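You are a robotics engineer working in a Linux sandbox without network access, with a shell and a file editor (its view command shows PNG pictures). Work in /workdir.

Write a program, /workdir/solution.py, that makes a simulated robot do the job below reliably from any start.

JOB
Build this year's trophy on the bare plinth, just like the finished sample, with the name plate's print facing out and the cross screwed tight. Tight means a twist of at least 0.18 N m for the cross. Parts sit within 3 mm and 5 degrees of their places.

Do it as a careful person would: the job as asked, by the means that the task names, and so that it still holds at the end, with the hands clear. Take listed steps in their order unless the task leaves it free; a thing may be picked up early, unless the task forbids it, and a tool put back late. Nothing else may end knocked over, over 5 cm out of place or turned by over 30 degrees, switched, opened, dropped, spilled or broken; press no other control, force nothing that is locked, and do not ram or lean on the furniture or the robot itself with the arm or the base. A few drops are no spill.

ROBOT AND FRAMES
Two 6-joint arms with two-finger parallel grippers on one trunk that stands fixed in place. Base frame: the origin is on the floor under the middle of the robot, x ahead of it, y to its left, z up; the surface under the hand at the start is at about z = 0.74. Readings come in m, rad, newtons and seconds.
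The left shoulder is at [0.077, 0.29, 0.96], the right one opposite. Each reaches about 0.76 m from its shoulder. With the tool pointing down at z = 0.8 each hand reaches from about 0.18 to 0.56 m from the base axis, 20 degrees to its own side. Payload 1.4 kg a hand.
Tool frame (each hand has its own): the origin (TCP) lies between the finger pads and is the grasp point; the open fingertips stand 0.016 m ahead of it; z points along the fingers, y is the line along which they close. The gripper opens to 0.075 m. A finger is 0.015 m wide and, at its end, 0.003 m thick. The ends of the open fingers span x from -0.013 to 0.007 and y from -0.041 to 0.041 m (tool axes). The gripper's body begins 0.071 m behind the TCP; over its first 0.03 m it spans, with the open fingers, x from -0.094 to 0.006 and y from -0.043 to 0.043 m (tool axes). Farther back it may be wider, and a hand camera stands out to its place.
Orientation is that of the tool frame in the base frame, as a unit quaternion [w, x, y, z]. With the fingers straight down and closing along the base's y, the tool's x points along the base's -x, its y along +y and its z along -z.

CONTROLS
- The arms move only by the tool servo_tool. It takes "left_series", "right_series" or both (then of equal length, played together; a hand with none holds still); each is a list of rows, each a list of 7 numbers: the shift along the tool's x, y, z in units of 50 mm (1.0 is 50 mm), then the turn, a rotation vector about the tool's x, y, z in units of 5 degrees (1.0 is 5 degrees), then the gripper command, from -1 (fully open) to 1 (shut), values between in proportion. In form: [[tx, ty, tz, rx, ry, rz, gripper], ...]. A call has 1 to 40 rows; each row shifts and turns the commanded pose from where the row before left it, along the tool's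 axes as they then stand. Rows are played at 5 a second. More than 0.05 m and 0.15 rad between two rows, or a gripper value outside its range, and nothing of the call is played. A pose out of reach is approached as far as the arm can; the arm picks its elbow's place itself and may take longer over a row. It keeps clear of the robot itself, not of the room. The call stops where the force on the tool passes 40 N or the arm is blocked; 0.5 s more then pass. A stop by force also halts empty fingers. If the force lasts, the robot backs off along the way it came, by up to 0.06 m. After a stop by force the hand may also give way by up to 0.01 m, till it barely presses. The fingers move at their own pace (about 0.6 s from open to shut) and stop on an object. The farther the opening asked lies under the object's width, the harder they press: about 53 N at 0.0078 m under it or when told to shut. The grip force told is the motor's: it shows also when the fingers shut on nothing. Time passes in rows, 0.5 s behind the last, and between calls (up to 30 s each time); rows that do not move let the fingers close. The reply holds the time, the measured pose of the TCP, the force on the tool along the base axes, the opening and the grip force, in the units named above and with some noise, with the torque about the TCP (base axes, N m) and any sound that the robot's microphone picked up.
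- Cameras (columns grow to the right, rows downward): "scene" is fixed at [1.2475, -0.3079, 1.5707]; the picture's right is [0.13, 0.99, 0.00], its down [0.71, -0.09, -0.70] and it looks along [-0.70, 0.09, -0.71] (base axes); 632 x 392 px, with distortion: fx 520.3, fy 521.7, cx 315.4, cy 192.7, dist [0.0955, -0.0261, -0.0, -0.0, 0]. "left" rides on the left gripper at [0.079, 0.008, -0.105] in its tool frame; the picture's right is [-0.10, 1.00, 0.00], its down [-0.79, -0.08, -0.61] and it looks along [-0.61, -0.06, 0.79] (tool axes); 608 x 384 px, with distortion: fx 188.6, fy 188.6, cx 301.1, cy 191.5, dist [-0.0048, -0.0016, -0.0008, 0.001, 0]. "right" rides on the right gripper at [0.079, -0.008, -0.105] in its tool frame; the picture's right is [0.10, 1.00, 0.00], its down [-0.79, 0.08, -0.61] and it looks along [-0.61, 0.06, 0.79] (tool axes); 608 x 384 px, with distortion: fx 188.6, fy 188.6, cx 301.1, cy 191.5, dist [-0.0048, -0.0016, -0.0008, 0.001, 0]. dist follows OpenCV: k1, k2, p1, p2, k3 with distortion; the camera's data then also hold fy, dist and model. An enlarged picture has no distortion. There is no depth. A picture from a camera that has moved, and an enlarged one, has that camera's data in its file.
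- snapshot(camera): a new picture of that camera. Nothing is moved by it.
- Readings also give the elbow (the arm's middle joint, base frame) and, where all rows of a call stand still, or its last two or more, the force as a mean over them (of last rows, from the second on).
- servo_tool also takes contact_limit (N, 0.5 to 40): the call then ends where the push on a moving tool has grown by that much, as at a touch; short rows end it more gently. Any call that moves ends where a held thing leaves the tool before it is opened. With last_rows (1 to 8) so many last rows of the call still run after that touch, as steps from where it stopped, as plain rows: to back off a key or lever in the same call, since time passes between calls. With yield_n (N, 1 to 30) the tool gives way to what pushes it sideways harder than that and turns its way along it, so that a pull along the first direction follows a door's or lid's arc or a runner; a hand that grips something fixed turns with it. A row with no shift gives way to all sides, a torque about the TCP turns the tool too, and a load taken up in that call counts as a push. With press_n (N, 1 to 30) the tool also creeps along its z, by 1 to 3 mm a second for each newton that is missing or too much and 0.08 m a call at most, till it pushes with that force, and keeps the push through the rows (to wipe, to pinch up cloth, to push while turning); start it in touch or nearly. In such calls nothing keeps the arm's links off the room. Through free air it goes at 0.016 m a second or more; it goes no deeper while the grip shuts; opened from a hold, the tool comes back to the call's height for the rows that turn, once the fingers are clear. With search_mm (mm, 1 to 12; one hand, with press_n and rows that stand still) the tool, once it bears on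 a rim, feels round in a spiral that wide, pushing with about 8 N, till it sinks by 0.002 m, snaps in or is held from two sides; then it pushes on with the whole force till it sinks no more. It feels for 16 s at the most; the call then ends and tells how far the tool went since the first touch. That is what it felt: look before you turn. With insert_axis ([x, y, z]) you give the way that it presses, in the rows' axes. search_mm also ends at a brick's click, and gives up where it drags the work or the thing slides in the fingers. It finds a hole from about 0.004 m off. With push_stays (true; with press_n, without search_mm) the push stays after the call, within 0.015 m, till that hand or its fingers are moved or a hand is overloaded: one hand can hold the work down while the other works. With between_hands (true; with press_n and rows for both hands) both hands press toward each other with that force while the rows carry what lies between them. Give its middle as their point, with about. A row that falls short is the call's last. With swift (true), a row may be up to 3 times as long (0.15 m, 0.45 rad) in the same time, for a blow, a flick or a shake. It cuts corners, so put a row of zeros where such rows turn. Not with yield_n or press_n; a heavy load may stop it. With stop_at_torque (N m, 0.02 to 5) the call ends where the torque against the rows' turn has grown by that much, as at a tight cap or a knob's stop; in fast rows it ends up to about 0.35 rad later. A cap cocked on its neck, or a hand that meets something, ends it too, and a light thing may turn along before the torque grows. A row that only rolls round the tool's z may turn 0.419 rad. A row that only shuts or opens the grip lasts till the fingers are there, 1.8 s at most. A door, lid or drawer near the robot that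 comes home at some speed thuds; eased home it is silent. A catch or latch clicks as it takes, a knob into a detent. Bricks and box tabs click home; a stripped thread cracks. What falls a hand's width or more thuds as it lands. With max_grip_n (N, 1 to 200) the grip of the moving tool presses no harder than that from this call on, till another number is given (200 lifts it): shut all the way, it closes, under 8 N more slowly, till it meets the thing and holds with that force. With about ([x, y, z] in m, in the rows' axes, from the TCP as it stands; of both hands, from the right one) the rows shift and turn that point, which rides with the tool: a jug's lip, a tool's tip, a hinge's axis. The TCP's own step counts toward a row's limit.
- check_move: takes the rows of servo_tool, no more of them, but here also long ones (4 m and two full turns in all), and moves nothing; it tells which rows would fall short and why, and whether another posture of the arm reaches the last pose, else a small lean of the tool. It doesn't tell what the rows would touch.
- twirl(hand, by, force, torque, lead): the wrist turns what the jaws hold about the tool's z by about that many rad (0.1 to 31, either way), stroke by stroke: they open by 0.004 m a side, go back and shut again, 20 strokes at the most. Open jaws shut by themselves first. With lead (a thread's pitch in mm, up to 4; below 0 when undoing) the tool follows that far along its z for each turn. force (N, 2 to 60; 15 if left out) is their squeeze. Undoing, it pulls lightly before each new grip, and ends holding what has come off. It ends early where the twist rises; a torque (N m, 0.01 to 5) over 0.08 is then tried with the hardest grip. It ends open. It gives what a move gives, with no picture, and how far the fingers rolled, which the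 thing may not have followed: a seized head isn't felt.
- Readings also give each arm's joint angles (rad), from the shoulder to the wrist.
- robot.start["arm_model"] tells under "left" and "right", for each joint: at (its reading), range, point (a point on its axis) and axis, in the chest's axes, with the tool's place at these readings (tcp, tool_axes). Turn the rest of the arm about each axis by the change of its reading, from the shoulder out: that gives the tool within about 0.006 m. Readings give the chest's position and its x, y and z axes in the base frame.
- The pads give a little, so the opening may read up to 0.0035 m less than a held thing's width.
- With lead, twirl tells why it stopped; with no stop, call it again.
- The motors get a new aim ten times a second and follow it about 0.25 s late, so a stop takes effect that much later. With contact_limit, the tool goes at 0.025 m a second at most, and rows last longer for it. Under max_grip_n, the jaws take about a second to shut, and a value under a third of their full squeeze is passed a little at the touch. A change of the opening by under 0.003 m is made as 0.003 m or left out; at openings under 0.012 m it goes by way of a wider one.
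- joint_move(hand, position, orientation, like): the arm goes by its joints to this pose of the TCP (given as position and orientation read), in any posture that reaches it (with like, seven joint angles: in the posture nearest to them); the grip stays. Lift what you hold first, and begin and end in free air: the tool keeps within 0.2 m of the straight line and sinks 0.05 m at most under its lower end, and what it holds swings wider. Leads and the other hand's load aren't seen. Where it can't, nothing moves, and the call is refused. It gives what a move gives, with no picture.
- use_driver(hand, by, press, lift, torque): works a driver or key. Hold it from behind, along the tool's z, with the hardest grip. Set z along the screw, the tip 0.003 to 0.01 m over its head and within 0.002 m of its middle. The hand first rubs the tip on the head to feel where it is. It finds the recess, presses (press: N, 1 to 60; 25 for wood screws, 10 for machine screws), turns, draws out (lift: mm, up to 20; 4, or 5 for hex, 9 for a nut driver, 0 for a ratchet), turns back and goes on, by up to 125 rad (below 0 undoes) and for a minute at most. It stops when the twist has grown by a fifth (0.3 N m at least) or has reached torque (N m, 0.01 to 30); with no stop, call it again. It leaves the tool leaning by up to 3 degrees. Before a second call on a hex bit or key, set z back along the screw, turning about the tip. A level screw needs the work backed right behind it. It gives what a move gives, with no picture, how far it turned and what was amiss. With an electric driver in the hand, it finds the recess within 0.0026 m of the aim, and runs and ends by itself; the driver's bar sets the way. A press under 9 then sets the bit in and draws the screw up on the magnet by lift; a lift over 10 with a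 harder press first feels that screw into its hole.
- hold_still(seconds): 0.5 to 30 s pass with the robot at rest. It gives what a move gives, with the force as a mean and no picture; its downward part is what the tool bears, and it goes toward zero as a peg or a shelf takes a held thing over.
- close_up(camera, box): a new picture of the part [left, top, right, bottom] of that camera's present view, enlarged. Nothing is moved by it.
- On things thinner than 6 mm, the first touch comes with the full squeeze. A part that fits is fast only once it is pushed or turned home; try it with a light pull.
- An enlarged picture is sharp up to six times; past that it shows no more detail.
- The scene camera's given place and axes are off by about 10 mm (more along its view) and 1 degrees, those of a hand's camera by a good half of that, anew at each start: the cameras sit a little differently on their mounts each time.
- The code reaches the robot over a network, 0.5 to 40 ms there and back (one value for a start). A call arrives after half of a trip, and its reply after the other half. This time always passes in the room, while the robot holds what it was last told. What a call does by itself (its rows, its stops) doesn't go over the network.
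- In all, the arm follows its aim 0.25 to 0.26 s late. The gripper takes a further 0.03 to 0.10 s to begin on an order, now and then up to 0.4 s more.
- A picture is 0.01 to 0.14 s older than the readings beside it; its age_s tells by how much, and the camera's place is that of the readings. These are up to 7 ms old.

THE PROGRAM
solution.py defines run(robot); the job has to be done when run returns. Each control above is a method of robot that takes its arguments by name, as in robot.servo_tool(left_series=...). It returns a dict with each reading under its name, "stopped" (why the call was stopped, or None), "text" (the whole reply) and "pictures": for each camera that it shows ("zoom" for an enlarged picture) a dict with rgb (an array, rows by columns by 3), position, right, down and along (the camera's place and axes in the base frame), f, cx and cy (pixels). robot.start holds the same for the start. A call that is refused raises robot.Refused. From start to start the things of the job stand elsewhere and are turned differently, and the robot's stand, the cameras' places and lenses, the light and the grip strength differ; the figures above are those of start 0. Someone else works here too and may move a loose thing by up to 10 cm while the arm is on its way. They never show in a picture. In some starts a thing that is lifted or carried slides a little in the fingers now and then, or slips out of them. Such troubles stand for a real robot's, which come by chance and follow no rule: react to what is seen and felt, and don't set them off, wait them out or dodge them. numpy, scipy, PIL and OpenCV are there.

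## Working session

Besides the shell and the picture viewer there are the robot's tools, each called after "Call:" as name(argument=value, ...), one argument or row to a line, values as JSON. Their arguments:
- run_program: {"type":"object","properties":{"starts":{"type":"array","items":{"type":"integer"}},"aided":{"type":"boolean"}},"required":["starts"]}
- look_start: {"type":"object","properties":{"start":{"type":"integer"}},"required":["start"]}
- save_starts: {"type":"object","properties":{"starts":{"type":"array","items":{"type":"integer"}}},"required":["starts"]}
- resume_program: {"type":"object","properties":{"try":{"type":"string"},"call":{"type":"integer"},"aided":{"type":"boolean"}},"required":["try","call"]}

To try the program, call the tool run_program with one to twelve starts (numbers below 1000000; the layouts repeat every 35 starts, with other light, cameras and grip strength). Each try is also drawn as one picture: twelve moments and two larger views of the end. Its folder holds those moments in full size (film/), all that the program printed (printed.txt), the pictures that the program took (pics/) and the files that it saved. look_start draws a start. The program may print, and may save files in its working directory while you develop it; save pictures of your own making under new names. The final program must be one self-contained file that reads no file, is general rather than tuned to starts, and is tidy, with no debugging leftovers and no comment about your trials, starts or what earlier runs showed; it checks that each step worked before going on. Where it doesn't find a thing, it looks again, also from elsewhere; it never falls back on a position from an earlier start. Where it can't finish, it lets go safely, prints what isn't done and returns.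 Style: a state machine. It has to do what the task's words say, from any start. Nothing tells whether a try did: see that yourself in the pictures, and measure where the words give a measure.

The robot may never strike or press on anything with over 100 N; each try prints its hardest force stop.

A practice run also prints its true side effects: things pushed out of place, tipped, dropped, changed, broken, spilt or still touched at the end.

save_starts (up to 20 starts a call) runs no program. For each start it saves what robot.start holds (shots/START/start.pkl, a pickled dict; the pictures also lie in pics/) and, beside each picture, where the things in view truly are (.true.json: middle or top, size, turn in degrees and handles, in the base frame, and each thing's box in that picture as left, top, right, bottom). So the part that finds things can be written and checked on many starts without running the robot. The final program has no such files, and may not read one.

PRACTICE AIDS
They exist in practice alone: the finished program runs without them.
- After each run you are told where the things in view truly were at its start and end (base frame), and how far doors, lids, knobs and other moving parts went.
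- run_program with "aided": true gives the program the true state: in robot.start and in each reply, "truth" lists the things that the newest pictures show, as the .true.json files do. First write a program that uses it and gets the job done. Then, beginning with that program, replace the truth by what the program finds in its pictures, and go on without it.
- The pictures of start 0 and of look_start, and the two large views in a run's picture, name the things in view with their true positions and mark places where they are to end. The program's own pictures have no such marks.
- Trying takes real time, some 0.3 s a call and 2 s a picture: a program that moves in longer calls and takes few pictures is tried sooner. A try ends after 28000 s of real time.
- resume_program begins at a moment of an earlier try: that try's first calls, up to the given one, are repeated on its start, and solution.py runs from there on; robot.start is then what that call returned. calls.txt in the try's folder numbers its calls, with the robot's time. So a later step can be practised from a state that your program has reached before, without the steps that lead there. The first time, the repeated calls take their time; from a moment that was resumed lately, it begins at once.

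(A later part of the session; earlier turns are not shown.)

```bash
cd /workdir && cat dev/i_job.py
```

```text
# ---------------------------------------------------------------- the job

CARRYING_GRIP, HARDEST_GRIP = 30, 200       # newtons
HOLDING_DOWN = 22                           # newtons on the plinth while the cross is turned
TIGHT = 0.3                                 # N m as read, well above what the job asks
HOVER = 6 * MM                              # things are aligned this far above their way in
PATIENCE = 14                               # troubles with one thing before the job is given up


class State(Enum):
    CALIBRATE = auto()
    SURVEY = auto()
    CHOOSE = auto()
    READ_PLATE = auto()
    PICK = auto()
    ROUTE = auto()
    SET_DOWN = auto()
    INSERT_PLATE = auto()
    THREAD = auto()
    START_CROSS = auto()
    VERIFY = auto()
    TIGHTEN = auto()
    INSPECT = auto()
    RECOVER = auto()
    FINISH = auto()
    DONE = auto()


class Job:
    """The state machine. Each state is a method that returns the next state or raises Trouble."""

    def __init__(self, robot):
        self.robot = robot
        self.arms = [Arm(robot, side) for side in ("left", "right")]
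        self.arms[0].other, self.arms[1].other = self.arms[::-1]
        self.bench = Bench()
        self.lookout = Lookout(self.arms, self.bench)
        self.state = State.CALIBRATE
        self.name = None            # the thing that is being worked on
        self.arm = self.arms[0]     # the arm that works on it
        self.hold = None            # its pose in that hand, while it is held
        self.width = 0.0            # the opening with which it was taken
        self.engaged = False        # it is on the rod or in the slot, though still held
        self.unsure = False         # it has left the hand and has not been seen since
        self.seen_plinth = None     # the plinth's pose as that arm reckons places
        self.tight = False
        self.faults = []            # the things that the last inspection did not find in place
        self.picks, self.misses, self.troubles = Counter(), Counter(), Counter()

    def run(self):
        while self.state is not State.DONE:
            checkpoint(self, self.state.name + '_' + str(self.name))
            note('==', self.state.name, self.name)
            try:
                self.state = getattr(self, self.state.name.lower())()
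            except (Trouble, self.robot.Refused) as trouble:
                print("Trouble in %s: %s" % (self.state.name, trouble))
                note('TROUBLE',trouble)
                self.troubles[self.name] += 1
                self.state = State.RECOVER if self.troubles[self.name] < PATIENCE + 3 else State.FINISH

    @property
    def held(self):
        """The pose of the thing in the hand."""
        return self.arm.tool @ self.hold

    @property
    def by_faces(self):
        """Is the name plate pinched by its faces? The pads then keep it square, and their camera sees it edge-on."""
        return self.name == "name plate" and self.width < 0.006

    @property
    def hopeless(self):
        return max(self.troubles[self.name], self.picks[self.name]) >= PATIENCE

    # -------- finding

    def calibrate(self):
        self.lookout.calibrate()
        return State.SURVEY

    def survey(self):
        self.lookout.survey(list(SHAPES))
        return State.CHOOSE

    def choose(self):
        bench = self.bench
        name = next((name for name in SHAPES if name not in bench.built), None)
        if self.hopeless and (name is None or name == self.name):
            return State.FINISH
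        if name is None:
            return State.INSPECT if self.tight else State.TIGHTEN
        self.name = name
        if name not in bench.loose:
            self.lookout.survey([name], bench.last_seen.get(name, bench.plinth)[:3, 3])
        if name not in bench.loose:
            self.unsure = name in bench.fallen
            raise Trouble("the %s was not found" % name)
        return State.READ_PLATE if name == "name plate" and name in bench.fallen else State.PICK

    def read_plate(self):
        self.lookout.read_print(self.name)
        return State.PICK

    # -------- taking and leaving

    def pick(self):
        """Comes down on the thing, measures it twice on the way, closes the fingers and lifts it."""
        bench, name = self.bench, self.name
        self.picks[name] += 1
        grasps = [grasp for frame in lookalikes(name, bench.loose[name]) for grasp in plan_grasps(self.arms, bench, name, frame)]
        if not grasps:
            del bench.loose[name]
            raise Trouble("no hand can get at the %s" % name)
        whim = max(self.troubles[name], self.picks[name] - 3)       # what has failed is tried in other ways
        _, arm, frame, hold, opening = min(grasps, key=lambda grasp: grasp.cost + whim * self.lookout.random.random())
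        self.arm, tool = arm, frame @ inverse(hold)
        bench.enter(name, frame)
        note('pick',name,arm.side,lean_of(tool)/DEG,heading_of(tool)/DEG,_,opening,'up',frame[2,:3],'at',frame[:3,3],'pad',apply(inverse(hold),PAD_POINT)/MM)
        self.lookout.rest(arm.other, bench.obstacles())
        arm.set_opening(opening)
        arm.go(arm.posture(shifted(tool, APPROACH * UP)), bench.obstacles())
        self.lookout.scan(arm)
        if bench.loose.get(name) is not frame or arm.clearance(arm.posture(tool), bench.beside(name, frame)[0], alone=True)[0] < 0.002:
            return State.CHOOSE
        if not self.sight_loose(0.012, 0.06) and arm.sees(arm.joints, apply(frame, SHAPES[name].corners), bench.things([name])).all():
            del bench.loose[name]
            self.lookout.scan(arm)
            raise Trouble("the %s is not where it was" % name)
        tool = bench.loose[name] @ inverse(hold)
        if not workable(arm, [tool], (0, APPROACH), 0.0)[0]:
            return State.CHOOSE
        arm.glide([shifted(tool, lift * UP) for lift in (0.034, 0.004)])
        self.sight_loose(0.003, 0.03)
        arm.settle(bench.loose[name] @ inverse(hold), gauge_of((0.0012, 0.0012, 0.0008)), PAD_POINT)
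        if np.ptp(SHAPES[name].points @ frame[2, :3]) < 0.006:
            arm.sink(arm.tool[:3, 3], 2 * SKIM)
        self.take()
        return State.ROUTE

    def sight_loose(self, shift, swing):
        """Measures anew where the thing lies, before the hand takes it. False if it is not seen."""
        bench, name = self.bench, self.name
        frame = bench.loose[name]
        seen = self.lookout.measure(self.arm, name, frame, shift, looseness(name, frame, swing))
        if seen is not None:
            bench.enter(name, levelled(name, seen))
            if np.linalg.norm(turn_vector(seen[:3, :3].T @ frame[:3, :3])) > 0.2:
                raise Trouble("the %s lies otherwise than it seemed" % name)
        return seen is not None

    def take(self):
        """Closes the fingers on the thing and lifts it until its camera sees all of it."""
        arm, bench, name = self.arm, self.bench, self.name
        arm.set_opening(0, max_grip_n=CARRYING_GRIP)
        frame = bench.loose.pop(name)
        hold, self.width = inverse(arm.tool) @ frame, arm.opening
        across = apply(hold, SHAPES[name].points)[:, 1]
        note('closed',arm.opening/MM,np.ptp(across)/MM)
        if not 0.001 < arm.opening < np.ptp(across) + 0.003:
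            raise Trouble("the fingers did not close on the %s" % name)
        self.hold, arm.weight = shifted(hold, (0, -(across.min() + across.max()) / 2, 0)), SHAPES[name].weight
        if name == "name plate" and name not in bench.fallen:
            bench.fallen.add(name)
            bench.enter("holder", frame)
        for lift in (APPROACH, 0.03, 0.03):
            arm.glide([shifted(arm.tool, lift * UP)])
            if arm.sees(arm.joints, apply(self.held, SHAPES[name].corners), opening=0.2, alone=True).all():
                break

    def check_hold(self):
        """Measures how the thing sits in the fingers."""
        arm, shape, hold, tilts = self.arm, SHAPES[self.name], self.hold, np.full(3, 13.0)
        if arm.opening < 0.5 * self.width:
            raise Trouble("the %s has left the hand" % self.name)
        if self.by_faces:
            hold, tilts = pivoted(hold, np.cross(hold[:3, 0], [0, np.sign(hold[1, 0]), 0])), tilts * (1, 0.08, 0.3)
        for shift, swing in ((0.003, 0), (0.008, 0), (0.008, 0.2), (0.008, -0.2), (0.008, 0.45), (0.008, -0.45)):
            seen = self.lookout.measure(arm, self.name, arm.tool @ pivoted(hold, (0, swing, 0)), shift, tilts * shift, 1.1)
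            if seen is not None:
                self.hold = inverse(arm.tool) @ seen
                arm.load = np.c_[apply(self.hold, shape.middle)[None], np.linalg.norm(shape.points - shape.middle, axis=1).max()]
                return
        raise Trouble("the %s is not seen in the hand" % self.name)

    def route(self):
        """Decides what is to be done with the thing in the hand."""
        self.check_hold()
        if not deliverable(self.arm, self.bench, self.name, self.hold[None], self.width, 0.4)[0]:
            return State.SET_DOWN
        return {"name plate": State.INSERT_PLATE, "cross": State.START_CROSS}.get(self.name, State.THREAD)

    def release(self):
        self.bench.last_seen[self.name] = self.held
        self.unsure = np.linalg.norm((self.held - self.bench.plinth @ goal_on_plinth(self.name))[:2, 3]) < 0.02
        self.hold, self.engaged = None, False
        self.arm.load, self.arm.weight = None, 0.0
        self.arm.set_opening(self.width + 0.016)

    def set_down(self):
        """Leaves the thing on free table, where it can be taken better."""
        arm, bench, name = self.arm, self.bench, self.name
        frame = plan_relay(arm, bench, name, self.hold)
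        tool = frame @ inverse(self.hold)
        note('relay',frame[:3,3],lean_of(tool)/DEG,heading_of(tool)/DEG)
        self.lookout.rest(arm.other, bench.obstacles())
        arm.go(arm.posture(shifted(tool, APPROACH * UP)), bench.obstacles())
        with suppress(Trouble):
            self.check_hold()
        if np.trace(self.held[:3, :3].T @ frame[:3, :3]) < 2.5:
            raise Trouble("the %s sits otherwise in the hand than it seemed" % name)
        tool = frame @ inverse(self.hold)
        arm.glide([shifted(tool, 0.008 * UP)], free=True)
        arm.settle(shifted(tool, 0.006 * UP), gauge_of((0.005, 0.005, 0.003), 0.1), PAD_POINT)
        arm.sink(frame[:3, 3], 0.01)
        self.release()
        if not usual(name, frame):
            bench.fallen.add(name)
        peek(self,name)
        arm.glide([shifted(arm.tool, APPROACH * UP)])
        self.lookout.scan(arm)
        return State.CHOOSE

    def enter(self, sight, tolerances, yaw, depth):
        """Aligns the held thing over its way in and lowers it by the shoulder alone.

        sight tells the thing's pose at the way in and its height above that. Returns what it tells afterwards.
        After repeated misses the aim goes round the measured place, which may be a little off.
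        """
        arm, misses = self.arm, self.misses[self.name]
        aside = np.interp(misses, (1, 2, 10), (0, 0.0005, 0.0008)) * level(2.4 * (misses - 2))
        for allowance in np.linspace(1.4, 2.6, 9):
            goal, height = sight()
            entry = arm.posture(shifted(goal, aside) @ inverse(self.hold))
            gauge = gauge_of((*tolerances, 0.002), yaw, arm.linkage.jacobian(entry, goal[:3, 3])[:3, 1])
            hover = arm.linkage.forward(entry + HOVER * arm.shoulder_lift(entry, goal[:3, 3]))
            miss = gauge @ np.r_[(hover @ self.hold - self.held)[:3, 3], turn_vector(hover[:3, :3] @ arm.tool[:3, :3].T)]
            if np.linalg.norm(miss[:2]) < allowance and np.abs(miss[2:]).max() < allowance + 0.4:
                arm.sink(goal[:3, 3], height + depth)
                return sight()
            arm.settle(hover, gauge, self.hold[:3, 3])
        raise Trouble("the %s did not come to rest over its place" % self.name)

    # -------- the name plate

    def sight_slot(self, shift=0.003):
        """The plate's pose at the slot's mouth, as the carrying arm reckons places, and how far it is above that.

        Close to the brass rim the plate's edges are unclear, so its hold is renewed only higher up, and never edge-on.
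        """
        arm, into, plinth = self.arm, inverse(self.arm.camera), self.seen_plinth
        view = arm.look(np.vstack([apply(plinth, PLINTH_POINTS), apply(self.held, PLATE.corners)]), 1.1)
        plate, height = into @ self.held, apply(inverse(plinth), self.held[:3, 3])[2]
        if not self.by_faces:
            foot = [apply(plate, block((-2, 2), (-36, 36), (-1, max(1, -height / MM))))] if height < 0.005 else []
            fit = fit_thing(view, PLATE, plate, 0.002, 0.02, arm.finger_covers() + foot)
            note('plate',fit.support,'hold',(twist(inverse(plate)@fit.frame)/MM).round(1))
            if fit.support < 0.5:
                raise Trouble("the name plate was not found in the picture")
            plate, self.hold = fit.frame, self.hold if foot else arm.mount @ fit.frame
        slot = fit_plinth(view, into @ plinth, shift, 0.015, arm.finger_covers() + [apply(plate, PLATE.points)])
        note('slot',slot.support,'miss',(twist(inverse(slot.frame @ pose(None, (SLOT_X, 0, 0))) @ plate)/MM).round(1),fit=(PLATE.pieces,plate),f2=(PLINTH_FACE,slot.frame),f3=(SLOT_RIM,slot.frame),f4=(SLOT,slot.frame))
        self.bench.plinth_lost = slot.support < 0.6
        if self.bench.plinth_lost:
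            raise Trouble("the slot was not found in the picture")
        self.seen_plinth = arm.camera @ slot.frame
        return self.seen_plinth @ pose(None, (SLOT_X, 0, 0)), (inverse(slot.frame) @ plate)[2, 3]

    def insert_plate(self):
        """Stands the plate in its slot. Where it lands on the rim instead, it is lifted and aligned anew."""
        arm, bench = self.arm, self.bench
        self.lookout.rest(arm.other, bench.obstacles())
        arm.load, self.seen_plinth = None, bench.plinth
        arm.go(arm.posture(bench.plinth @ pose(None, (SLOT_X, 0, 0.04)) @ inverse(self.hold)), bench.obstacles())
        for _ in range(4):
            self.check_hold()
            mouth, height = self.sight_slot(0.008)
            arm.glide([shifted(mouth @ inverse(self.hold), 0.012 * UP)], free=True)
            mouth, height = self.enter(self.sight_slot, (0.0005, 0.0006), 0.007, 0.003)
            for beyond in (0.003, 0.006, 0.009):
                arm.glide([shifted(mouth @ inverse(self.hold), -(SLOT_DEPTH + beyond) * UP)], 0.002)
                mouth, height = self.sight_slot()
                if not -SLOT_DEPTH / 2 <= height < -0.002:
                    break
            if height < -SLOT_DEPTH / 2:
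                break
            self.misses[self.name] += 1
            arm.glide([shifted(arm.tool, 0.04 * UP)], free=True)
        else:
            raise Trouble("the name plate did not go into its slot")
        self.release()
        arm.glide([shifted(arm.tool, APPROACH * UP)])
        peek(self,'name plate')
        return State.VERIFY

    # -------- the rod

    def sight_rod(self, seen_plinth):
        """Where the rod's tip is, as the carrying arm reckons places, and how far the held part's foot is above it.

        Each camera tells how far the part is from the rod across its line of sight; the two look from different sides.
        """
        arm, watcher, shape, bench = self.arm, self.arm.other, SHAPES[self.name], self.bench
        lowest = STACK_HEIGHTS.get(self.name, STACK_HEIGHTS["neck"])
        region = np.vstack([apply(self.held, shape.corners), apply(bench.plinth, max(lowest, 0.12) * UP)])
        planes = []
        text=''#dev
        for looker in (arm, watcher):
            view, into = looker.look(region, 1.3), inverse(looker.camera)
            hand, covers = into @ arm.tool, looker.finger_covers()
            if looker is watcher:
                hand = fit_hand(view, hand, arm.opening, shape, self.hold, covers).frame
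                covers += [apply(hand, piece) for piece in fingers(arm.opening)]
            fit = max((fit_thing(view, shape, hand @ self.hold, shift, 0.03, covers) for shift in (0.002, 0.005)),
                      key=lambda fit: fit.support)
            covers += [apply(fit.frame, shape.points)]
            plinth, doubt = (seen_plinth, 0.003) if looker is watcher else (into @ bench.plinth, 0.008)
            rod = fit_rod(view, plinth, lowest, doubt, covers) if self.name in STACK else fit_tip(view, plinth, doubt, covers)
            normal = unit(np.cross(rod.frame[:3, 2], rod.frame[:3, 3]))
            note(fit=(shape.pieces,fit.frame),fit2=(ROD if self.name in STACK else ROD_TIP,rod.frame));text+='%.2f %.2f %s '%(fit.support,rod.support,(twist(inverse(into@self.held)@fit.frame)/MM).round(0))#dev
            if fit.support < 0.5 or rod.support < 0.35:
                note(text)
                raise Trouble("the %s or the rod was not found in the %s picture" % (self.name, looker.side))
            planes.append(np.r_[looker.camera[:3, :3] @ normal, normal @ fit.frame[:3, 3], normal @ fit.frame[:3, 2]])
            if looker is arm:
                self.hold = arm.mount @ fit.frame
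        planes = np.array(planes)
        offset, tilt = np.linalg.solve(planes[:, :2], planes[:, 3:]).T
        onto = inverse(seen_plinth if self.name in STACK else rod.frame)
        ray, eye = onto[:3, :3] @ fit.frame[:3, 3], onto[:3, 3]
        height = eye[2] + ray[2] * ((offset - eye[:2]) @ ray[:2]) / (ray[:2] @ ray[:2]) - ROD_LENGTH
        note('sight',(offset/MM).round(1),height/MM,'tilt',(tilt/DEG).round(1),text)
        return pose(turn([tilt[1], -tilt[0], 0]) @ self.held[:3, :3], self.held[:3, 3] - np.r_[offset, height]), height

    def headings_at_tip(self, asides):
        """Those of the headings, counted from straight out, with which the arm can hold its part over the rod's tip."""
        tip = self.bench.plinth @ pose(None, ROD_LENGTH * UP)
        headings = outward_of(self.arm, tip) + np.asarray(asides)
        fine = workable(self.arm, [carrying(tip, self.hold, heading) for heading in headings], (0.04, 0, -0.01))
        return headings[fine] if fine.any() else np.array([outward_of(self.arm, tip)])

    def put_on_tip(self, headings, depth, least):
        """Brings the held part over the rod and, watched by the other arm, down on it by at least so much."""
        arm, bench = self.arm, self.bench
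        tip, heading = bench.plinth @ pose(None, ROD_LENGTH * UP), headings[self.troubles[self.name] % min(3, len(headings))]
        self.lookout.rest(arm.other, bench.obstacles())
        arm.go(arm.posture(shifted(carrying(tip, self.hold, heading), 0.04 * UP)), bench.obstacles())
        self.check_hold()
        tool = carrying(tip, self.hold, heading)
        postures = arm.posture(np.array([shifted(tool, lift * UP) for lift in (0.02, 0.06, -0.04, -0.1)]))
        seen_plinth = self.lookout.watch(arm.other, heading, postures[arm.linkage.slack(postures) > 0])
        arm.glide([shifted(tool, 0.016 * UP)], free=True)
        for _ in range(4):
            tip, height = self.enter(lambda: self.sight_rod(seen_plinth), (0.0005, 0.0005), 0.02, depth)
            if -least <= height < 0.0005 - least / 2:       # it rests on the tip's chamfer
                arm.sink(tip[:3, 3], depth)
                tip, height = self.sight_rod(seen_plinth)
            if height < -least:
                self.engaged = True
                return tip, height
            self.misses[self.name] += 1
            arm.glide([shifted(tip @ inverse(self.hold), HOVER * UP)], 0.004)
        raise Trouble("the %s did not go on the rod" % self.name)

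    def back_off(self):
        """Takes the open hand off the trophy: backwards, or upwards where the arm has no room for that."""
        tool = self.arm.tool
        ends = [shifted(tool, lift * UP - back * level(heading_of(tool))) for lift, back in ((0.015, 0.04), (0.03, 0.015))]
        self.arm.glide([ends[np.argmax(workable(self.arm, ends, (0,), 0.0))]])

    def thread(self):
        arm, bench, name = self.arm, self.bench, self.name
        tip, height = self.put_on_tip(self.headings_at_tip((0, 0.2, -0.2)), 0.008, 0.003)
        arm.load = None
        arm.lower(shifted(tip, height * UP) @ inverse(self.hold), ROD_LENGTH + height - STACK_HEIGHTS[name], bench.obstacles(STACK))
        self.release()
        self.back_off()
        return State.VERIFY

    def in_place(self, arm, plinth, name):
        """Does this arm see the thing in its place? The plate counts only from the front; the cross may stand high until tight."""
        if name == "name plate" and unit(inverse(plinth @ goal_on_plinth(name))[:3, 3])[0] > -0.2:
            return False
        yaw = bearing(self.bench.last_seen[name][:3, 0]) - bearing(self.bench.plinth[:3, 0]) if name == "cross" else 0.0
        miss = self.lookout.misplacement(arm, plinth, name, yaw)
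        if miss is None:
            return False
        rise = 0.009 if name == "cross" and not self.tight else 0.0025
        turned = np.linalg.norm(miss[3:] if name == "name plate" else miss[3:5])
        return np.linalg.norm(miss[:2]) < 0.005 and -0.003 < miss[2] < rise and turned < 0.12

    def verify(self):
        """Looks whether the thing that has left the hand is in its place; if not, looks again from the front."""
        bench, name, lookout = self.bench, self.name, self.lookout
        arm = self.arm if name == "name plate" else self.arm.other
        bench.built = [other for other in bench.built if other != name] + [name]
        fine = False
        if arm.sees(arm.joints, apply(bench.plinth, PLINTH_POINTS)).mean() > 0.6:
            with suppress(Trouble):
                fine = self.in_place(arm, lookout.measure_plinth(arm), name)
        if not (fine or any(self.in_place(each, lookout.face_trophy(each), name) for each in (arm, arm.other))):
            bench.built.remove(name)
            self.unsure = False
            raise Trouble("the %s is not in its place" % name)
        self.unsure = False
        return State.CHOOSE

    # -------- the cross

    def screwing(self, cross, hold, start, end):
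        """The postures that turn the held cross between two headings and follow its thread."""
        return self.arm.posture(np.array([carrying(shifted(cross, THREAD_PITCH * (heading - start) / (2 * np.pi) * UP), hold, heading)
                                          for heading in np.linspace(start, end, 2 + int(abs(end - start) / (4 * DEG)))[1:]]))

    def start_cross(self):
        """Sets the cross on the rod's thread and gives it a first turn."""
        arm, bench = self.arm, self.bench
        headings = self.headings_at_tip(np.arange(30, -41, -10) * DEG)
        tip, height = self.put_on_tip(headings, 0.006, 0.0003)
        self.lookout.rest(arm.other, bench.obstacles())
        note('first yaw',bearing(self.held[:3,0])/DEG,bearing(bench.plinth[:3,0])/DEG);peek(self,'cross')
        arm.move(self.screwing(shifted(tip, (height - 0.0015) * UP), self.hold, heading_of(arm.tool), headings[-1]), 0.006)
        self.release()
        self.back_off()
        peek(self,'cross')
        return State.VERIFY

    def hold_down(self, arm, sweep):
        bench = self.bench
        tool = plan_hold_down(arm, bench, sweep)
        arm.set_opening(0.0, max_grip_n=CARRYING_GRIP)
        arm.go(arm.posture(shifted(tool, APPROACH * UP)), bench.obstacles())
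        tool = shifted(tool, (arm.camera @ self.lookout.measure_plinth(arm) - bench.plinth)[:3, 3])
        arm.glide([shifted(tool, 0.003 * UP)])
        arm.glide([shifted(tool, -0.002 * UP)], 0.004)
        arm.press(FINGER_CORNERS[0], -HOLDING_DOWN * UP)
        note('pressed',(arm.tool-tool)[:3,3]/MM,arm.force)

    def find_cross(self, cross, shift):
        seen = self.lookout.measure(self.arm, "cross", cross, shift, (0.01, 0.01, 0.1))
        if seen is None:
            self.unsure = True
            raise Trouble("the cross is not seen on the rod")
        return followed(cross, seen, CROSS.middle)

    def stroke(self, cross, first, last, lean):
        """Grips the cross by its square top and turns it until the hand has the last heading or the cross is tight."""
        arm = self.arm
        arm.settle(turning_grip(cross, first, lean), gauge_of((0.001, 0.001, 0.0009)), PAD_POINT)
        arm.set_opening(0, max_grip_n=HARDEST_GRIP)
        width, hold, first = arm.opening, inverse(arm.tool) @ cross, heading_of(arm.tool)
        if not 0.007 < width < 0.012:
            raise Trouble("the fingers did not close on the top of the cross")
        marks = np.linspace(first, last, 2 + int(abs(first - last) / (20 * DEG)))
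        log=[]#dev
        for start, end in zip(marks, marks[1:]):
            arm.follow(self.screwing(shifted(cross, THREAD_PITCH * (start - first) / (2 * np.pi) * UP), hold, start, end), 0.006)
            self.bench.last_seen["cross"] = followed(cross, arm.tool @ hold, CROSS.middle)
            log.append((arm.twist, (arm.opening - width) / MM))#dev
            self.tight = arm.twist > 1.5 * TIGHT or arm.twist > TIGHT and arm.opening > width + 0.0005
            if self.tight:
                break
        note('stroke',first/DEG,heading_of(arm.tool)/DEG,width/MM,np.array(log).T.ravel(),(cross[2,3]-self.bench.plinth[2,3])/MM)
        arm.play([arm.easy_aim])
        arm.set_opening(POST_OPENING)

    def tighten(self):
        """Turns the cross a quarter turn at a time, while the other hand holds the plinth down."""
        bench = self.bench
        cross = standing(*apply(bench.plinth, (ROD_LENGTH - 0.004) * UP), bearing(bench.last_seen["cross"][:3, 0]))
        arm, lean, headings = plan_strokes(self.arms, bench, cross)
        self.arm = arm
        self.lookout.rest(arm.other, bench.obstacles())
        arm.set_opening(POST_OPENING)
        arm.go(arm.posture(turning_grip(cross, headings.mean(), lean, 0.03)), bench.obstacles())
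        cross = self.find_cross(cross, 0.008)
        self.hold_down(arm.other, arm.posture(np.array([turning_grip(cross, heading, lean) for heading in headings[::5]])))
        arm.glide([turning_grip(cross, headings.mean(), lean, 0.004)])
        for _ in range(34):
            first = headings[-1] - (headings[-1] - bearing(cross[:3, 0])) % (90 * DEG)
            arm.move(arm.posture(np.array([turning_grip(cross, heading, lean, 0.004)
                                           for heading in np.linspace(heading_of(arm.tool), first, 20)])), 0.02, free=True)
            cross = self.find_cross(cross, 0.003)
            self.stroke(cross, first + wrap(4 * (bearing(cross[:3, 0]) - first)) / 4, headings[0], lean)
            cross = bench.last_seen["cross"]
            if self.tight: peek(self,'cross')#dev
            if self.tight:
                break
        else:
            raise Trouble("the cross turns without getting tight")
        for each in (arm, arm.other):
            each.glide([shifted(each.tool, APPROACH * UP)])
        return State.INSPECT

    # -------- ending

    def inspect(self):
        """Looks at the plate, the top of the stack and the cross, and from a second side at whatever seems amiss."""
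        self.faults = ["name plate", "crown", "cross"]
        for arm in self.arms:
            if self.faults:
                plinth = self.lookout.face_trophy(arm)
                self.faults = [name for name in self.faults if not self.in_place(arm, plinth, name)]
        if "name plate" in self.faults:
            self.name = "name plate"
            self.bench.built.remove(self.name)
            raise Trouble("the name plate is not in its slot")
        if "cross" in self.faults:
            self.tight = False
            raise Trouble("the cross is not down on the crown")
        return State.FINISH

    def recover(self):
        """Frees both hands and decides where to take the work up again."""
        if self.troubles[self.name] > STOP_AFTER: return State.DONE#dev
        peek(self,self.name)
        arm, bench = self.arm, self.bench
        arm.play([arm.easy_aim] * 3)
        if self.hold is not None and (self.engaged or arm.opening < 0.5 * self.width):
            self.release()
        if self.hold is None:
            arm.set_opening(max(arm.opening + 0.01, 0.04))
        for each in (arm, arm.other):
            if workable(each, [each.tool], (0.03,), 0.0)[0]:
                each.glide([shifted(each.tool, 0.03 * UP)], free=True)
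        if bench.plinth is None:
            return State.CALIBRATE
        if bench.plinth_lost:
            self.lookout.find_plinth_again()
        if self.hold is None:
            if self.name in STACK or self.name == "cross":
                bench.fallen.add(self.name)
            return State.VERIFY if self.unsure and not self.hopeless else State.CHOOSE
        return State.SET_DOWN if self.hopeless or self.troubles[self.name] % 4 == 3 else State.ROUTE

    def finish(self):
        """Lets go of anything that is still held, as low as it can, takes the hands away and tells what is not done."""
        if self.hold is not None:
            with suppress(Trouble, self.robot.Refused):
                height = apply(self.held, SHAPES[self.name].points)[:, 2].min() - self.bench.table
                self.arm.lower(self.arm.tool, height, self.bench.things())
            with suppress(self.robot.Refused):
                self.release()
        for arm in self.arms:
            with suppress(Trouble, self.robot.Refused):
                self.lookout.rest(arm, self.bench.obstacles())
        undone = ["the %s is not in its place" % name for name in SHAPES if name not in self.bench.built or name in self.faults]
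        undone += [] if self.tight else ["the cross is not screwed tight"]
        print("Not done: " + "; ".join(undone) if undone else "The trophy is built and its cross is tight.")
        return State.DONE
```

```bash
cd /workdir && cat dev/g_plan.py
```

```text
# ---------------------------------------------------------------- the table, and ways to take things

TABLE = 0.74
TALLEST = 0.25              # nothing on the table stands higher than this
GRID = np.mgrid[0.14:0.87:0.04, -0.72:0.73:0.04].reshape(2, -1).T       # places at which the table is looked at
POST_OPENING = 26 * MM      # lets the fingers swing freely about the top of the cross
APPROACH = 0.045            # the hand comes straight down from this far above a grasp
SKIM = 1.5 * MM             # the fingertips are aligned no lower than this over what a thing lies on
LEANS = np.arange(-24, 64, 3) * DEG


def footprint(points):
    """The least upright box around some points."""
    (x, y), (length, width), degrees = cv2.minAreaRect(np.float32(points[:, :2]) * 1000)
    return prism(x * MM, y * MM, points[:, 2].max(), length * MM, width * MM, degrees * DEG)


def solid(shape, frame):
    """The obstacle that a thing makes."""
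    points = apply(frame, shape.points)
    if (isinstance(shape, TurnedPart) or shape is CROSS) and abs(frame[2, 2]) > 0.95:
        return prism(*frame[:2, 3], points[:, 2].max(), radius=shape.radius)
    return footprint(points)


def in_front(piece, points, eye):
    """Is the eye on a piece's side of that face of its box which parts it best from some points?"""
    faces = np.r_[np.eye(3), -np.eye(3)]
    extents = np.max(piece @ faces.T, 0)
    best = np.argmax(np.min(points @ faces.T, 0) - extents)
    return faces[best] @ eye < extents[best]


class Bench:
    """What is known of the table and the things on it."""

    def __init__(self):
        self.table = TABLE
        self.bare = np.zeros(len(GRID), bool)       # where the table's top has been seen
        self.plinth = self.sample = None
        self.plinth_lost = False
        self.loose = {}                             # poses of the things that lie on the table
        self.last_seen = {}                         # their last known poses, which outlast a loss
        self.built = []                             # names of the things that are in place on the plinth
        self.fallen = set()                         # names of the things that may lie anyhow; the plate once it is out
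        self.clutter = []                           # obstacles for whatever else was seen

    def enter(self, name, frame):
        """Notes where a thing lies. Clutter at the same place was a partial view of it."""
        self.loose[name] = self.last_seen[name] = frame
        place, own = np.r_[apply(frame, self.shapes[name].middle)[:2], self.table], solid(self.shapes[name], frame)
        self.clutter = [thing for thing in self.clutter
                        if distances([thing], place) > 0.005 and distances([own], np.r_[thing[:2], self.table]) > 0.01]

    def add_clutter(self, obstacle):
        """Of two estimates of one thing, the lower one is kept."""
        same = [thing for thing in self.clutter if np.linalg.norm(thing[:2] - obstacle[:2]) < 0.025]
        self.clutter = [thing for thing in self.clutter if np.linalg.norm(thing[:2] - obstacle[:2]) >= 0.025]
        self.clutter.append(min(same + [obstacle], key=lambda thing: thing[2]))

    @property
    def shapes(self):
        """What each thing looks like on the table."""
        return {**AT_REST, **{name: SHAPES[name] for name in self.fallen}}

    @property
    def grid(self):
        return np.c_[GRID, np.full(len(GRID), self.table)]

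    def room(self):
        """The table, and walls to either side beyond which there may be anything."""
        sides = np.r_[GRID[self.bare, 1], -0.62, 0.5]
        return [prism(0.5, 0, self.table, 1.4, 3.0), prism(0.5, sides.min() - 0.5, 2.0, 2.0, 1.0),
                prism(0.5, sides.max() + 0.5, 2.0, 2.0, 1.0)]

    def unknown(self):
        """The obstacles while it is not known what stands where."""
        return self.obstacles() + [prism(0.8, 0, self.table + TALLEST, 0.9, 3.0), prism(0.5, 0, self.table + 0.06, 1.0, 3.0)]

    def covers(self, camera, name, points):
        """The other things that may hide some points from a camera, in the camera's frame."""
        solids = [(frame, piece) for other, frame in self.loose.items() if other != name
                  for piece in (self.shapes[other].pieces if other == "holder" else [self.shapes[other].points])]
        solids += [(self.plinth, np.vstack(placed(other))) for other in self.built
                   if other != name and (name not in self.built or other == "name plate")]
        if name not in self.built:
            solids += [(self.plinth, piece) for piece in PLINTH_BLOCK + ROD]
        solids = [apply(inverse(camera) @ frame, piece) for frame, piece in solids
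                  if in_front(piece, apply(inverse(frame), points), apply(inverse(frame), camera[:3, 3]))]
        return [piece for piece in solids if piece[:, 2].min() > 0.005]

    def floors(self, place):
        """The obstacles on which a thing near a place may lie, by name."""
        found = {"table": self.room()[0], "plinth": footprint(apply(self.plinth, PLINTH_POINTS))}
        if "holder" in self.loose:
            found["holder"] = footprint(apply(self.loose["holder"], HOLDER))
        return {name: floor for name, floor in found.items() if distances([floor], np.r_[place[:2], self.table]) < 0.04}

    def trophies(self, without=()):
        """The obstacles that the plinth, what is built on it and the sample make."""
        found = []
        for plinth, names in ((self.plinth, set(self.built) - set(without)), (self.sample, SHAPES)):
            if plinth is not None:
                found += [footprint(apply(plinth, PLINTH_POINTS))] * (plinth is self.sample or "plinth" not in without)
                found += [solid(SHAPES[name], plinth @ goal_on_plinth(name)) for name in names]
        if self.plinth is not None and "rod" not in without:
            found.append(prism(*apply(self.plinth, ROD_LENGTH * UP), radius=ROD_RADIUS))
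        return found

    def things(self, without=()):
        return (self.clutter + self.trophies(without)
                + [solid(self.shapes[name], frame) for name, frame in self.loose.items() if name not in without])

    def obstacles(self, without=()):
        return self.room() + self.things(without)

    def beside(self, name, frame):
        """The obstacles around a thing, and apart from them those beneath it."""
        lowest = apply(frame, SHAPES[name].points)[:, 2].min()
        under, floor = min(self.floors(frame[:3, 3]).items(), key=lambda item: abs(item[1][2] - lowest))
        floors = [np.r_[each[:2], min(each[2], lowest), each[3:]] for each in (floor, self.room()[0])]
        return self.things([name, under]) + self.room()[1:], floors

    def free_spots(self, name):
        near = cdist(GRID, GRID) < 0.06
        return self.grid[(near @ self.bare.astype(int) >= 7) & (distances(self.things([name]), self.grid) > 0.05)]


def pinching(point, floor, heading, lean):
    """The tool's pose with its pads over a point and its lowest corner at a height."""
    axes = leaning(heading, lean)
    position = point - axes @ PAD_POINT
    position[2] = floor - np.min(FINGER_CORNERS @ axes[2])
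    return pose(axes, position)


def heading_of(tool):
    return wrap(bearing(tool[:3, 1]) - np.pi / 2)


def lean_of(tool):
    return float(np.arctan2(-tool[2, 0], -tool[2, 2]))


def carrying(frame, hold, heading):
    """The tool's pose that holds a thing at a pose, turned about the thing's upright to give a heading."""
    swing = heading - heading_of(frame @ inverse(hold))
    return pose(turn(swing * UP) @ frame[:3, :3], frame[:3, 3]) @ inverse(hold)


def pivoted(hold, turning):
    """A hold after its thing has turned about the pads."""
    return pose(turn(turning), PAD_POINT) @ pose(None, -PAD_POINT) @ hold


def outward_of(arm, frame):
    return bearing(frame[:3, 3] - arm.linkage.base)


def workable(arm, tools, lifts, slack=0.07):
    """For each tool pose: does the arm reach it at all these heights above it?"""
    lifted = np.stack([shifted(np.array(tools), lift * UP) for lift in lifts], 1)
    return arm.linkage.slack(arm.posture(lifted)).min(1) > slack


def odd_grasp_choices(name, frame, outward):
    """The grasps on a thing that is tipped over: pinches along a nearly level line, at some points (mm) across and up it."""
    shape, (x, y, z) = SHAPES[name], frame[:3, :3].T
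    floor = apply(frame, shape.points)[:, 2].min() + SKIM
    if name == "name plate":
        pinches = [(WIDEST, y, [(0, up) for up in (24, 30, 17, 10, 4)]), (0.022, x, [(0, 26)]),
                   (0.05, z, [(across, 17) for across in (0, -12, 12, -22, 22, -30, 30)])]
    elif name == "cross":
        pinches = [(0.048, x, [(0, 26)]), (0.058, z, [(0, 20)]), (POST_OPENING, y, [(0, 26)])]
    else:
        ways = [UP] if abs(z[2]) < 0.95 else [level(outward + aside) for aside in np.arange(6) * 30 * DEG]
        up = (shape.belly if z[2] < -0.9 else shape.waist) / MM
        pinches = [(min(WIDEST, 2 * shape.radius + 0.016), unit(np.cross(z, way)), [(0, up)]) for way in ways]

    def choice(point, line, lean, extra):
        axes = leaning(bearing(line) - np.pi / 2, lean)
        axes = turn(np.arcsin(line[2]) * np.cross(axes[:, 1], UP)) @ axes
        position = point - axes @ PAD_POINT
        position[2] = max(position[2], floor - np.min(FINGER_CORNERS @ axes[2]))
        tool = pose(axes, position)
        return tool, 2 * abs(angle_between(axes[:, 2], -z) - 42 * DEG) + abs(wrap(heading_of(tool) - outward)) + extra

    return [(opening, [choice(apply(frame, np.r_[0, point] * MM), sign * line, lean, 0.7 * rank + abs(point[0]) / 4)
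                       for rank, point in enumerate(points) for sign in (1, -1) for lean in LEANS])
            for opening, line, points in pinches if abs(line[2]) < 0.75]


def grasp_choices(name, frame, outward):
    """Families of tool poses that take a resting thing: the opening that they need, and each pose with its cost."""
    place = frame[:3, 3]

    def family(point, floor, headings, best_lean, weight, extra=0.0):
        return [(pinching(point, floor, heading, lean), weight * abs(lean - best_lean * DEG) + abs(wrap(heading - outward)) + extra)
                for lean in LEANS for heading in headings]

    if not usual(name, frame):
        return odd_grasp_choices(name, frame, outward)
    if name == "name plate":
        ahead = bearing(frame[:3, 0]) + np.array([0, np.pi])
        return [(WIDEST, family(place, place[2] + 18 * MM, ahead, 39, 4) + family(place, place[2] + 27 * MM, ahead, 39, 4, 2)),
                (0.022, family(place, place[2] + 20 * MM, ahead + np.pi / 2, 24, 2, 1))]
    if name == "cross":
        along = bearing(frame[:3, 2]) + np.array([0, np.pi])
        bar, middle = apply(frame, [26 * MM * UP, CROSS.middle])
        return [(0.048, family(bar, bar[2] - 4.5 * MM, along, -6, 4)),
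                (0.058, family(middle, bar[2] - 4.5 * MM, along + np.pi / 2, 30, 2, 1))]
    part, headings = STACK[name], outward + np.arange(-135, 136, 15) * DEG
    return [(min(WIDEST, part.width + 0.016), family(place, place[2] + part.pinch, headings, 44, 6)
             + family(place, place[2] + part.waist - 0.001, headings[7:12], 44, 6, 2))]


def deliverable(arm, bench, name, holds, opening, caution=1.0):
    """For each way of holding a thing: can the arm bring it to its place on the plinth?"""
    if name == "name plate":
        tools = bench.plinth @ goal_on_plinth(name) @ np.linalg.inv(holds)
        good = workable(arm, tools, (0, 0.05), 0.07 * caution)
        good &= (tools @ arm.mount)[:, 2, 3] > bench.plinth[2, 3] + 0.02 * caution
        for lift in (0, 0.03):
            postures = arm.posture(shifted(tools[good], lift * UP))
            good[good] = arm.clearance(postures, bench.obstacles([name]), opening, alone=True) > 0.006 * caution
        return good
    tip = bench.plinth @ pose(None, ROD_LENGTH * UP)
    tools = [carrying(tip, hold, outward_of(arm, tip)) for hold in holds]
    least, most = (60, 180) if name == "cross" else (33, 68)
    steep = np.array([least < lean_of(tool) / DEG < most and abs(tool[2, 1]) < 0.3 for tool in tools])
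    return steep & workable(arm, tools, (0.04, 0, -0.01) if name == "cross" else (0.04, 0, -0.05))


def layable(name, hold, opening):
    """The rests (rank and upward direction) in which a hand can leave a thing that it holds so."""
    spheres, ups = hand_spheres(opening), stable_ups(name, -hold[2, :3])
    lowest = np.min(apply(inverse(hold), spheres[:, :3]) @ ups.T - spheres[:, 3:], 0) - np.min(SHAPES[name].points @ ups.T, 0)
    return [(rank, up) for rank, up in enumerate(ups) if lowest[rank] > -0.002 and hold[2, :3] @ up < -0.3]


Grasp = namedtuple("Grasp", "cost arm frame hold opening")


def rest_posture(arm, table, variant=0):
    heading, lean, x, y = ((-0.15, 0.35, 0.26, 0.31), (-0.5, 0.45, 0.29, 0.22), (0.1, 0.15, 0.25, 0.27))[variant]
    sign = np.sign(arm.linkage.base[1])
    return arm.posture(pose(leaning(sign * heading, lean), (x, sign * y, table + 0.32)))


def plan_grasps(arms, bench, name, frame):
    """The ways to take a thing, the best first. Those that lead straight to its place come before all others."""
    grasps, shape = [], SHAPES[name]
    marks, (things, floors) = apply(frame, (shape.middle + shape.corners) / 2), bench.beside(name, frame)
    for arm in arms:
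        for opening, choices in grasp_choices(name, frame, outward_of(arm, frame)):
            tools, costs = map(np.array, zip(*choices))
            keep = workable(arm, tools, (0, APPROACH), 0.015)
            if not keep.any():
                continue
            tools, holds, postures = tools[keep], np.linalg.inv(tools[keep]) @ frame, arm.posture(tools[keep])
            above = arm.posture(shifted(tools, APPROACH * UP))
            gaps = np.minimum(*(arm.clearance(each, things, opening, alone=True) for each in (postures, above)))
            gaps = np.minimum(gaps, arm.apart(above, arm.other, [rest_posture(arm.other, bench.table)], opening))
            heights = arm.clearance(postures, floors, opening, alone=True)
            hidden = sum(weight * ~arm.sees(arm.posture(shifted(tools, lift * UP)), marks, things, opening, True).all(1)
                         for lift, weight in ((APPROACH, 4), (0.004, 2)))
            detours = np.array([0 if direct else 2 + min([rank for rank, _ in layable(name, hold, opening)], default=9)
                                for hold, direct in zip(holds, deliverable(arm, bench, name, holds, opening))])
            reach = np.linalg.norm(frame[:2, 3] - arm.linkage.base[:2])
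            cramped = (250 * np.maximum(0.02 - gaps, 0) + 60 * np.maximum(0.08 - arm.linkage.slack(postures), 0)
                       + 500 * np.maximum(0.003 - heights, 0))
            costs = costs[keep] + cramped + hidden + 3 * reach + 10 * detours
            grasps += [Grasp(costs[index], arm, frame, holds[index], opening)
                       for index in np.flatnonzero((gaps > 0.003) & (heights > 0.0005))]
    return sorted(grasps, key=lambda grasp: grasp.cost)


def plan_relay(arm, bench, name, hold):
    """A pose on free table in which the arm can leave a thing, for a better grasp."""
    arms, opening, trials = (arm, arm.other), min(arm.opening + 0.016, WIDEST), []
    taken_along = {"name plate": (1, 0, -1), "cross": UP}.get(name, -UP)
    for _, up in layable(name, hold, opening):
        rest = resting(SHAPES[name], Rotation.align_vectors([UP], [up])[0].as_matrix())
        frames = np.array([standing(*spot, yaw) @ rest for spot in bench.free_spots(name) for yaw in np.arange(0, 360, 20) * DEG]
                          ).reshape(-1, 4, 4)
        frames = frames[workable(arm, frames @ inverse(hold), (0, APPROACH), 0.12)]
        postures = arm.posture(frames @ inverse(hold))
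        gaps = arm.clearance(postures, bench.things([name]) + bench.room()[1:], opening, True)
        fine = (gaps > 0.015) & (arm.clearance(postures, bench.room()[:1], opening, True) > -0.003)
        frames, gaps = frames[fine], gaps[fine]
        costs = [min(6 * abs(np.linalg.norm(frame[:2, 3] - each.linkage.base[:2]) - 0.42)
                     + np.hypot(*way[:2]) * abs(wrap(bearing(way) - outward_of(each, frame))) for each in arms)
                 + 0.5 * abs(wrap(heading_of(frame @ inverse(hold)) - outward_of(arm, frame))) - 50 * min(gap, 0.04)
                 for frame, way, gap in zip(frames, frames[:, :3, :3] @ taken_along, gaps)]
        trials += [grasp for index in np.argsort(costs)[:10] for grasp in plan_grasps(arms, bench, name, frames[index])[:1]]
    if not trials:
        raise Trouble("there is no free place to put the %s" % name)
    return min(trials, key=lambda grasp: grasp.cost).frame


def turning_grip(cross, heading, lean, lift=0.0):
    """The tool's pose on the top of the cross as it stands on the rod."""
    return pinching(cross[:3, 3], cross[2, 3] + 33 * MM + lift, heading, lean)


def plan_strokes(arms, bench, cross):
    """The arm, the lean and the range of headings that leave most room for quarter turns of the cross."""
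    best = []
    for arm, lean in ((arm, lean) for arm in arms for lean in np.array([55, 62, 69]) * DEG):
        headings = outward_of(arm, cross) + np.arange(-70, 71, 5) * DEG
        postures = arm.posture(np.array([turning_grip(cross, heading, lean) for heading in headings]))
        gaps = arm.clearance(postures, bench.obstacles(SHAPES), POST_OPENING, alone=True)
        room = np.minimum(np.minimum(2 * arm.linkage.slack(postures), 0.3), np.nan_to_num(gaps) * 25)
        best += [(room[low:low + 21].min() - 0.002 * abs(low - 4) - 0.3 * (lean - 55 * DEG), arm, lean, headings[low:low + 21])
                 for low in range(9)]
    room, *choice = max(best, key=lambda choice: choice[0])
    if room < -0.08:
        raise Trouble("neither arm can turn the cross")
    return choice


def plan_hold_down(arm, bench, sweep):
    """The pose in which a shut hand bears on the plinth, clear of the other arm's postures."""
    points = apply(bench.plinth, block((-8, -35), (-46, 46), (0,)))
    choices = [(pinching(point, point[2], outward_of(arm, bench.plinth) + aside, lean), abs(lean - 0.6) + abs(aside) / 2 + index // 2)
               for index, point in enumerate(points) for lean in np.arange(20, 61, 5) * DEG for aside in np.arange(-70, 71, 10) * DEG]
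    tools, costs = map(np.array, zip(*choices))
    keep = workable(arm, tools, (0, APPROACH))
    gaps = np.inf
    for lift in (0.012, APPROACH):
        postures = arm.posture(shifted(tools[keep], lift * UP))
        gaps = np.minimum(gaps, np.minimum(arm.clearance(postures, bench.obstacles(), 0.0, alone=True) + 0.01,
                                           arm.apart(postures, arm.other, sweep, 0.0)))
    if not np.any(gaps > 0.012):
        raise Trouble("the %s hand has no room to hold the plinth down" % arm.side)
    return tools[keep][np.argmin(costs[keep] - 200 * np.minimum(gaps, 0.021))]
```

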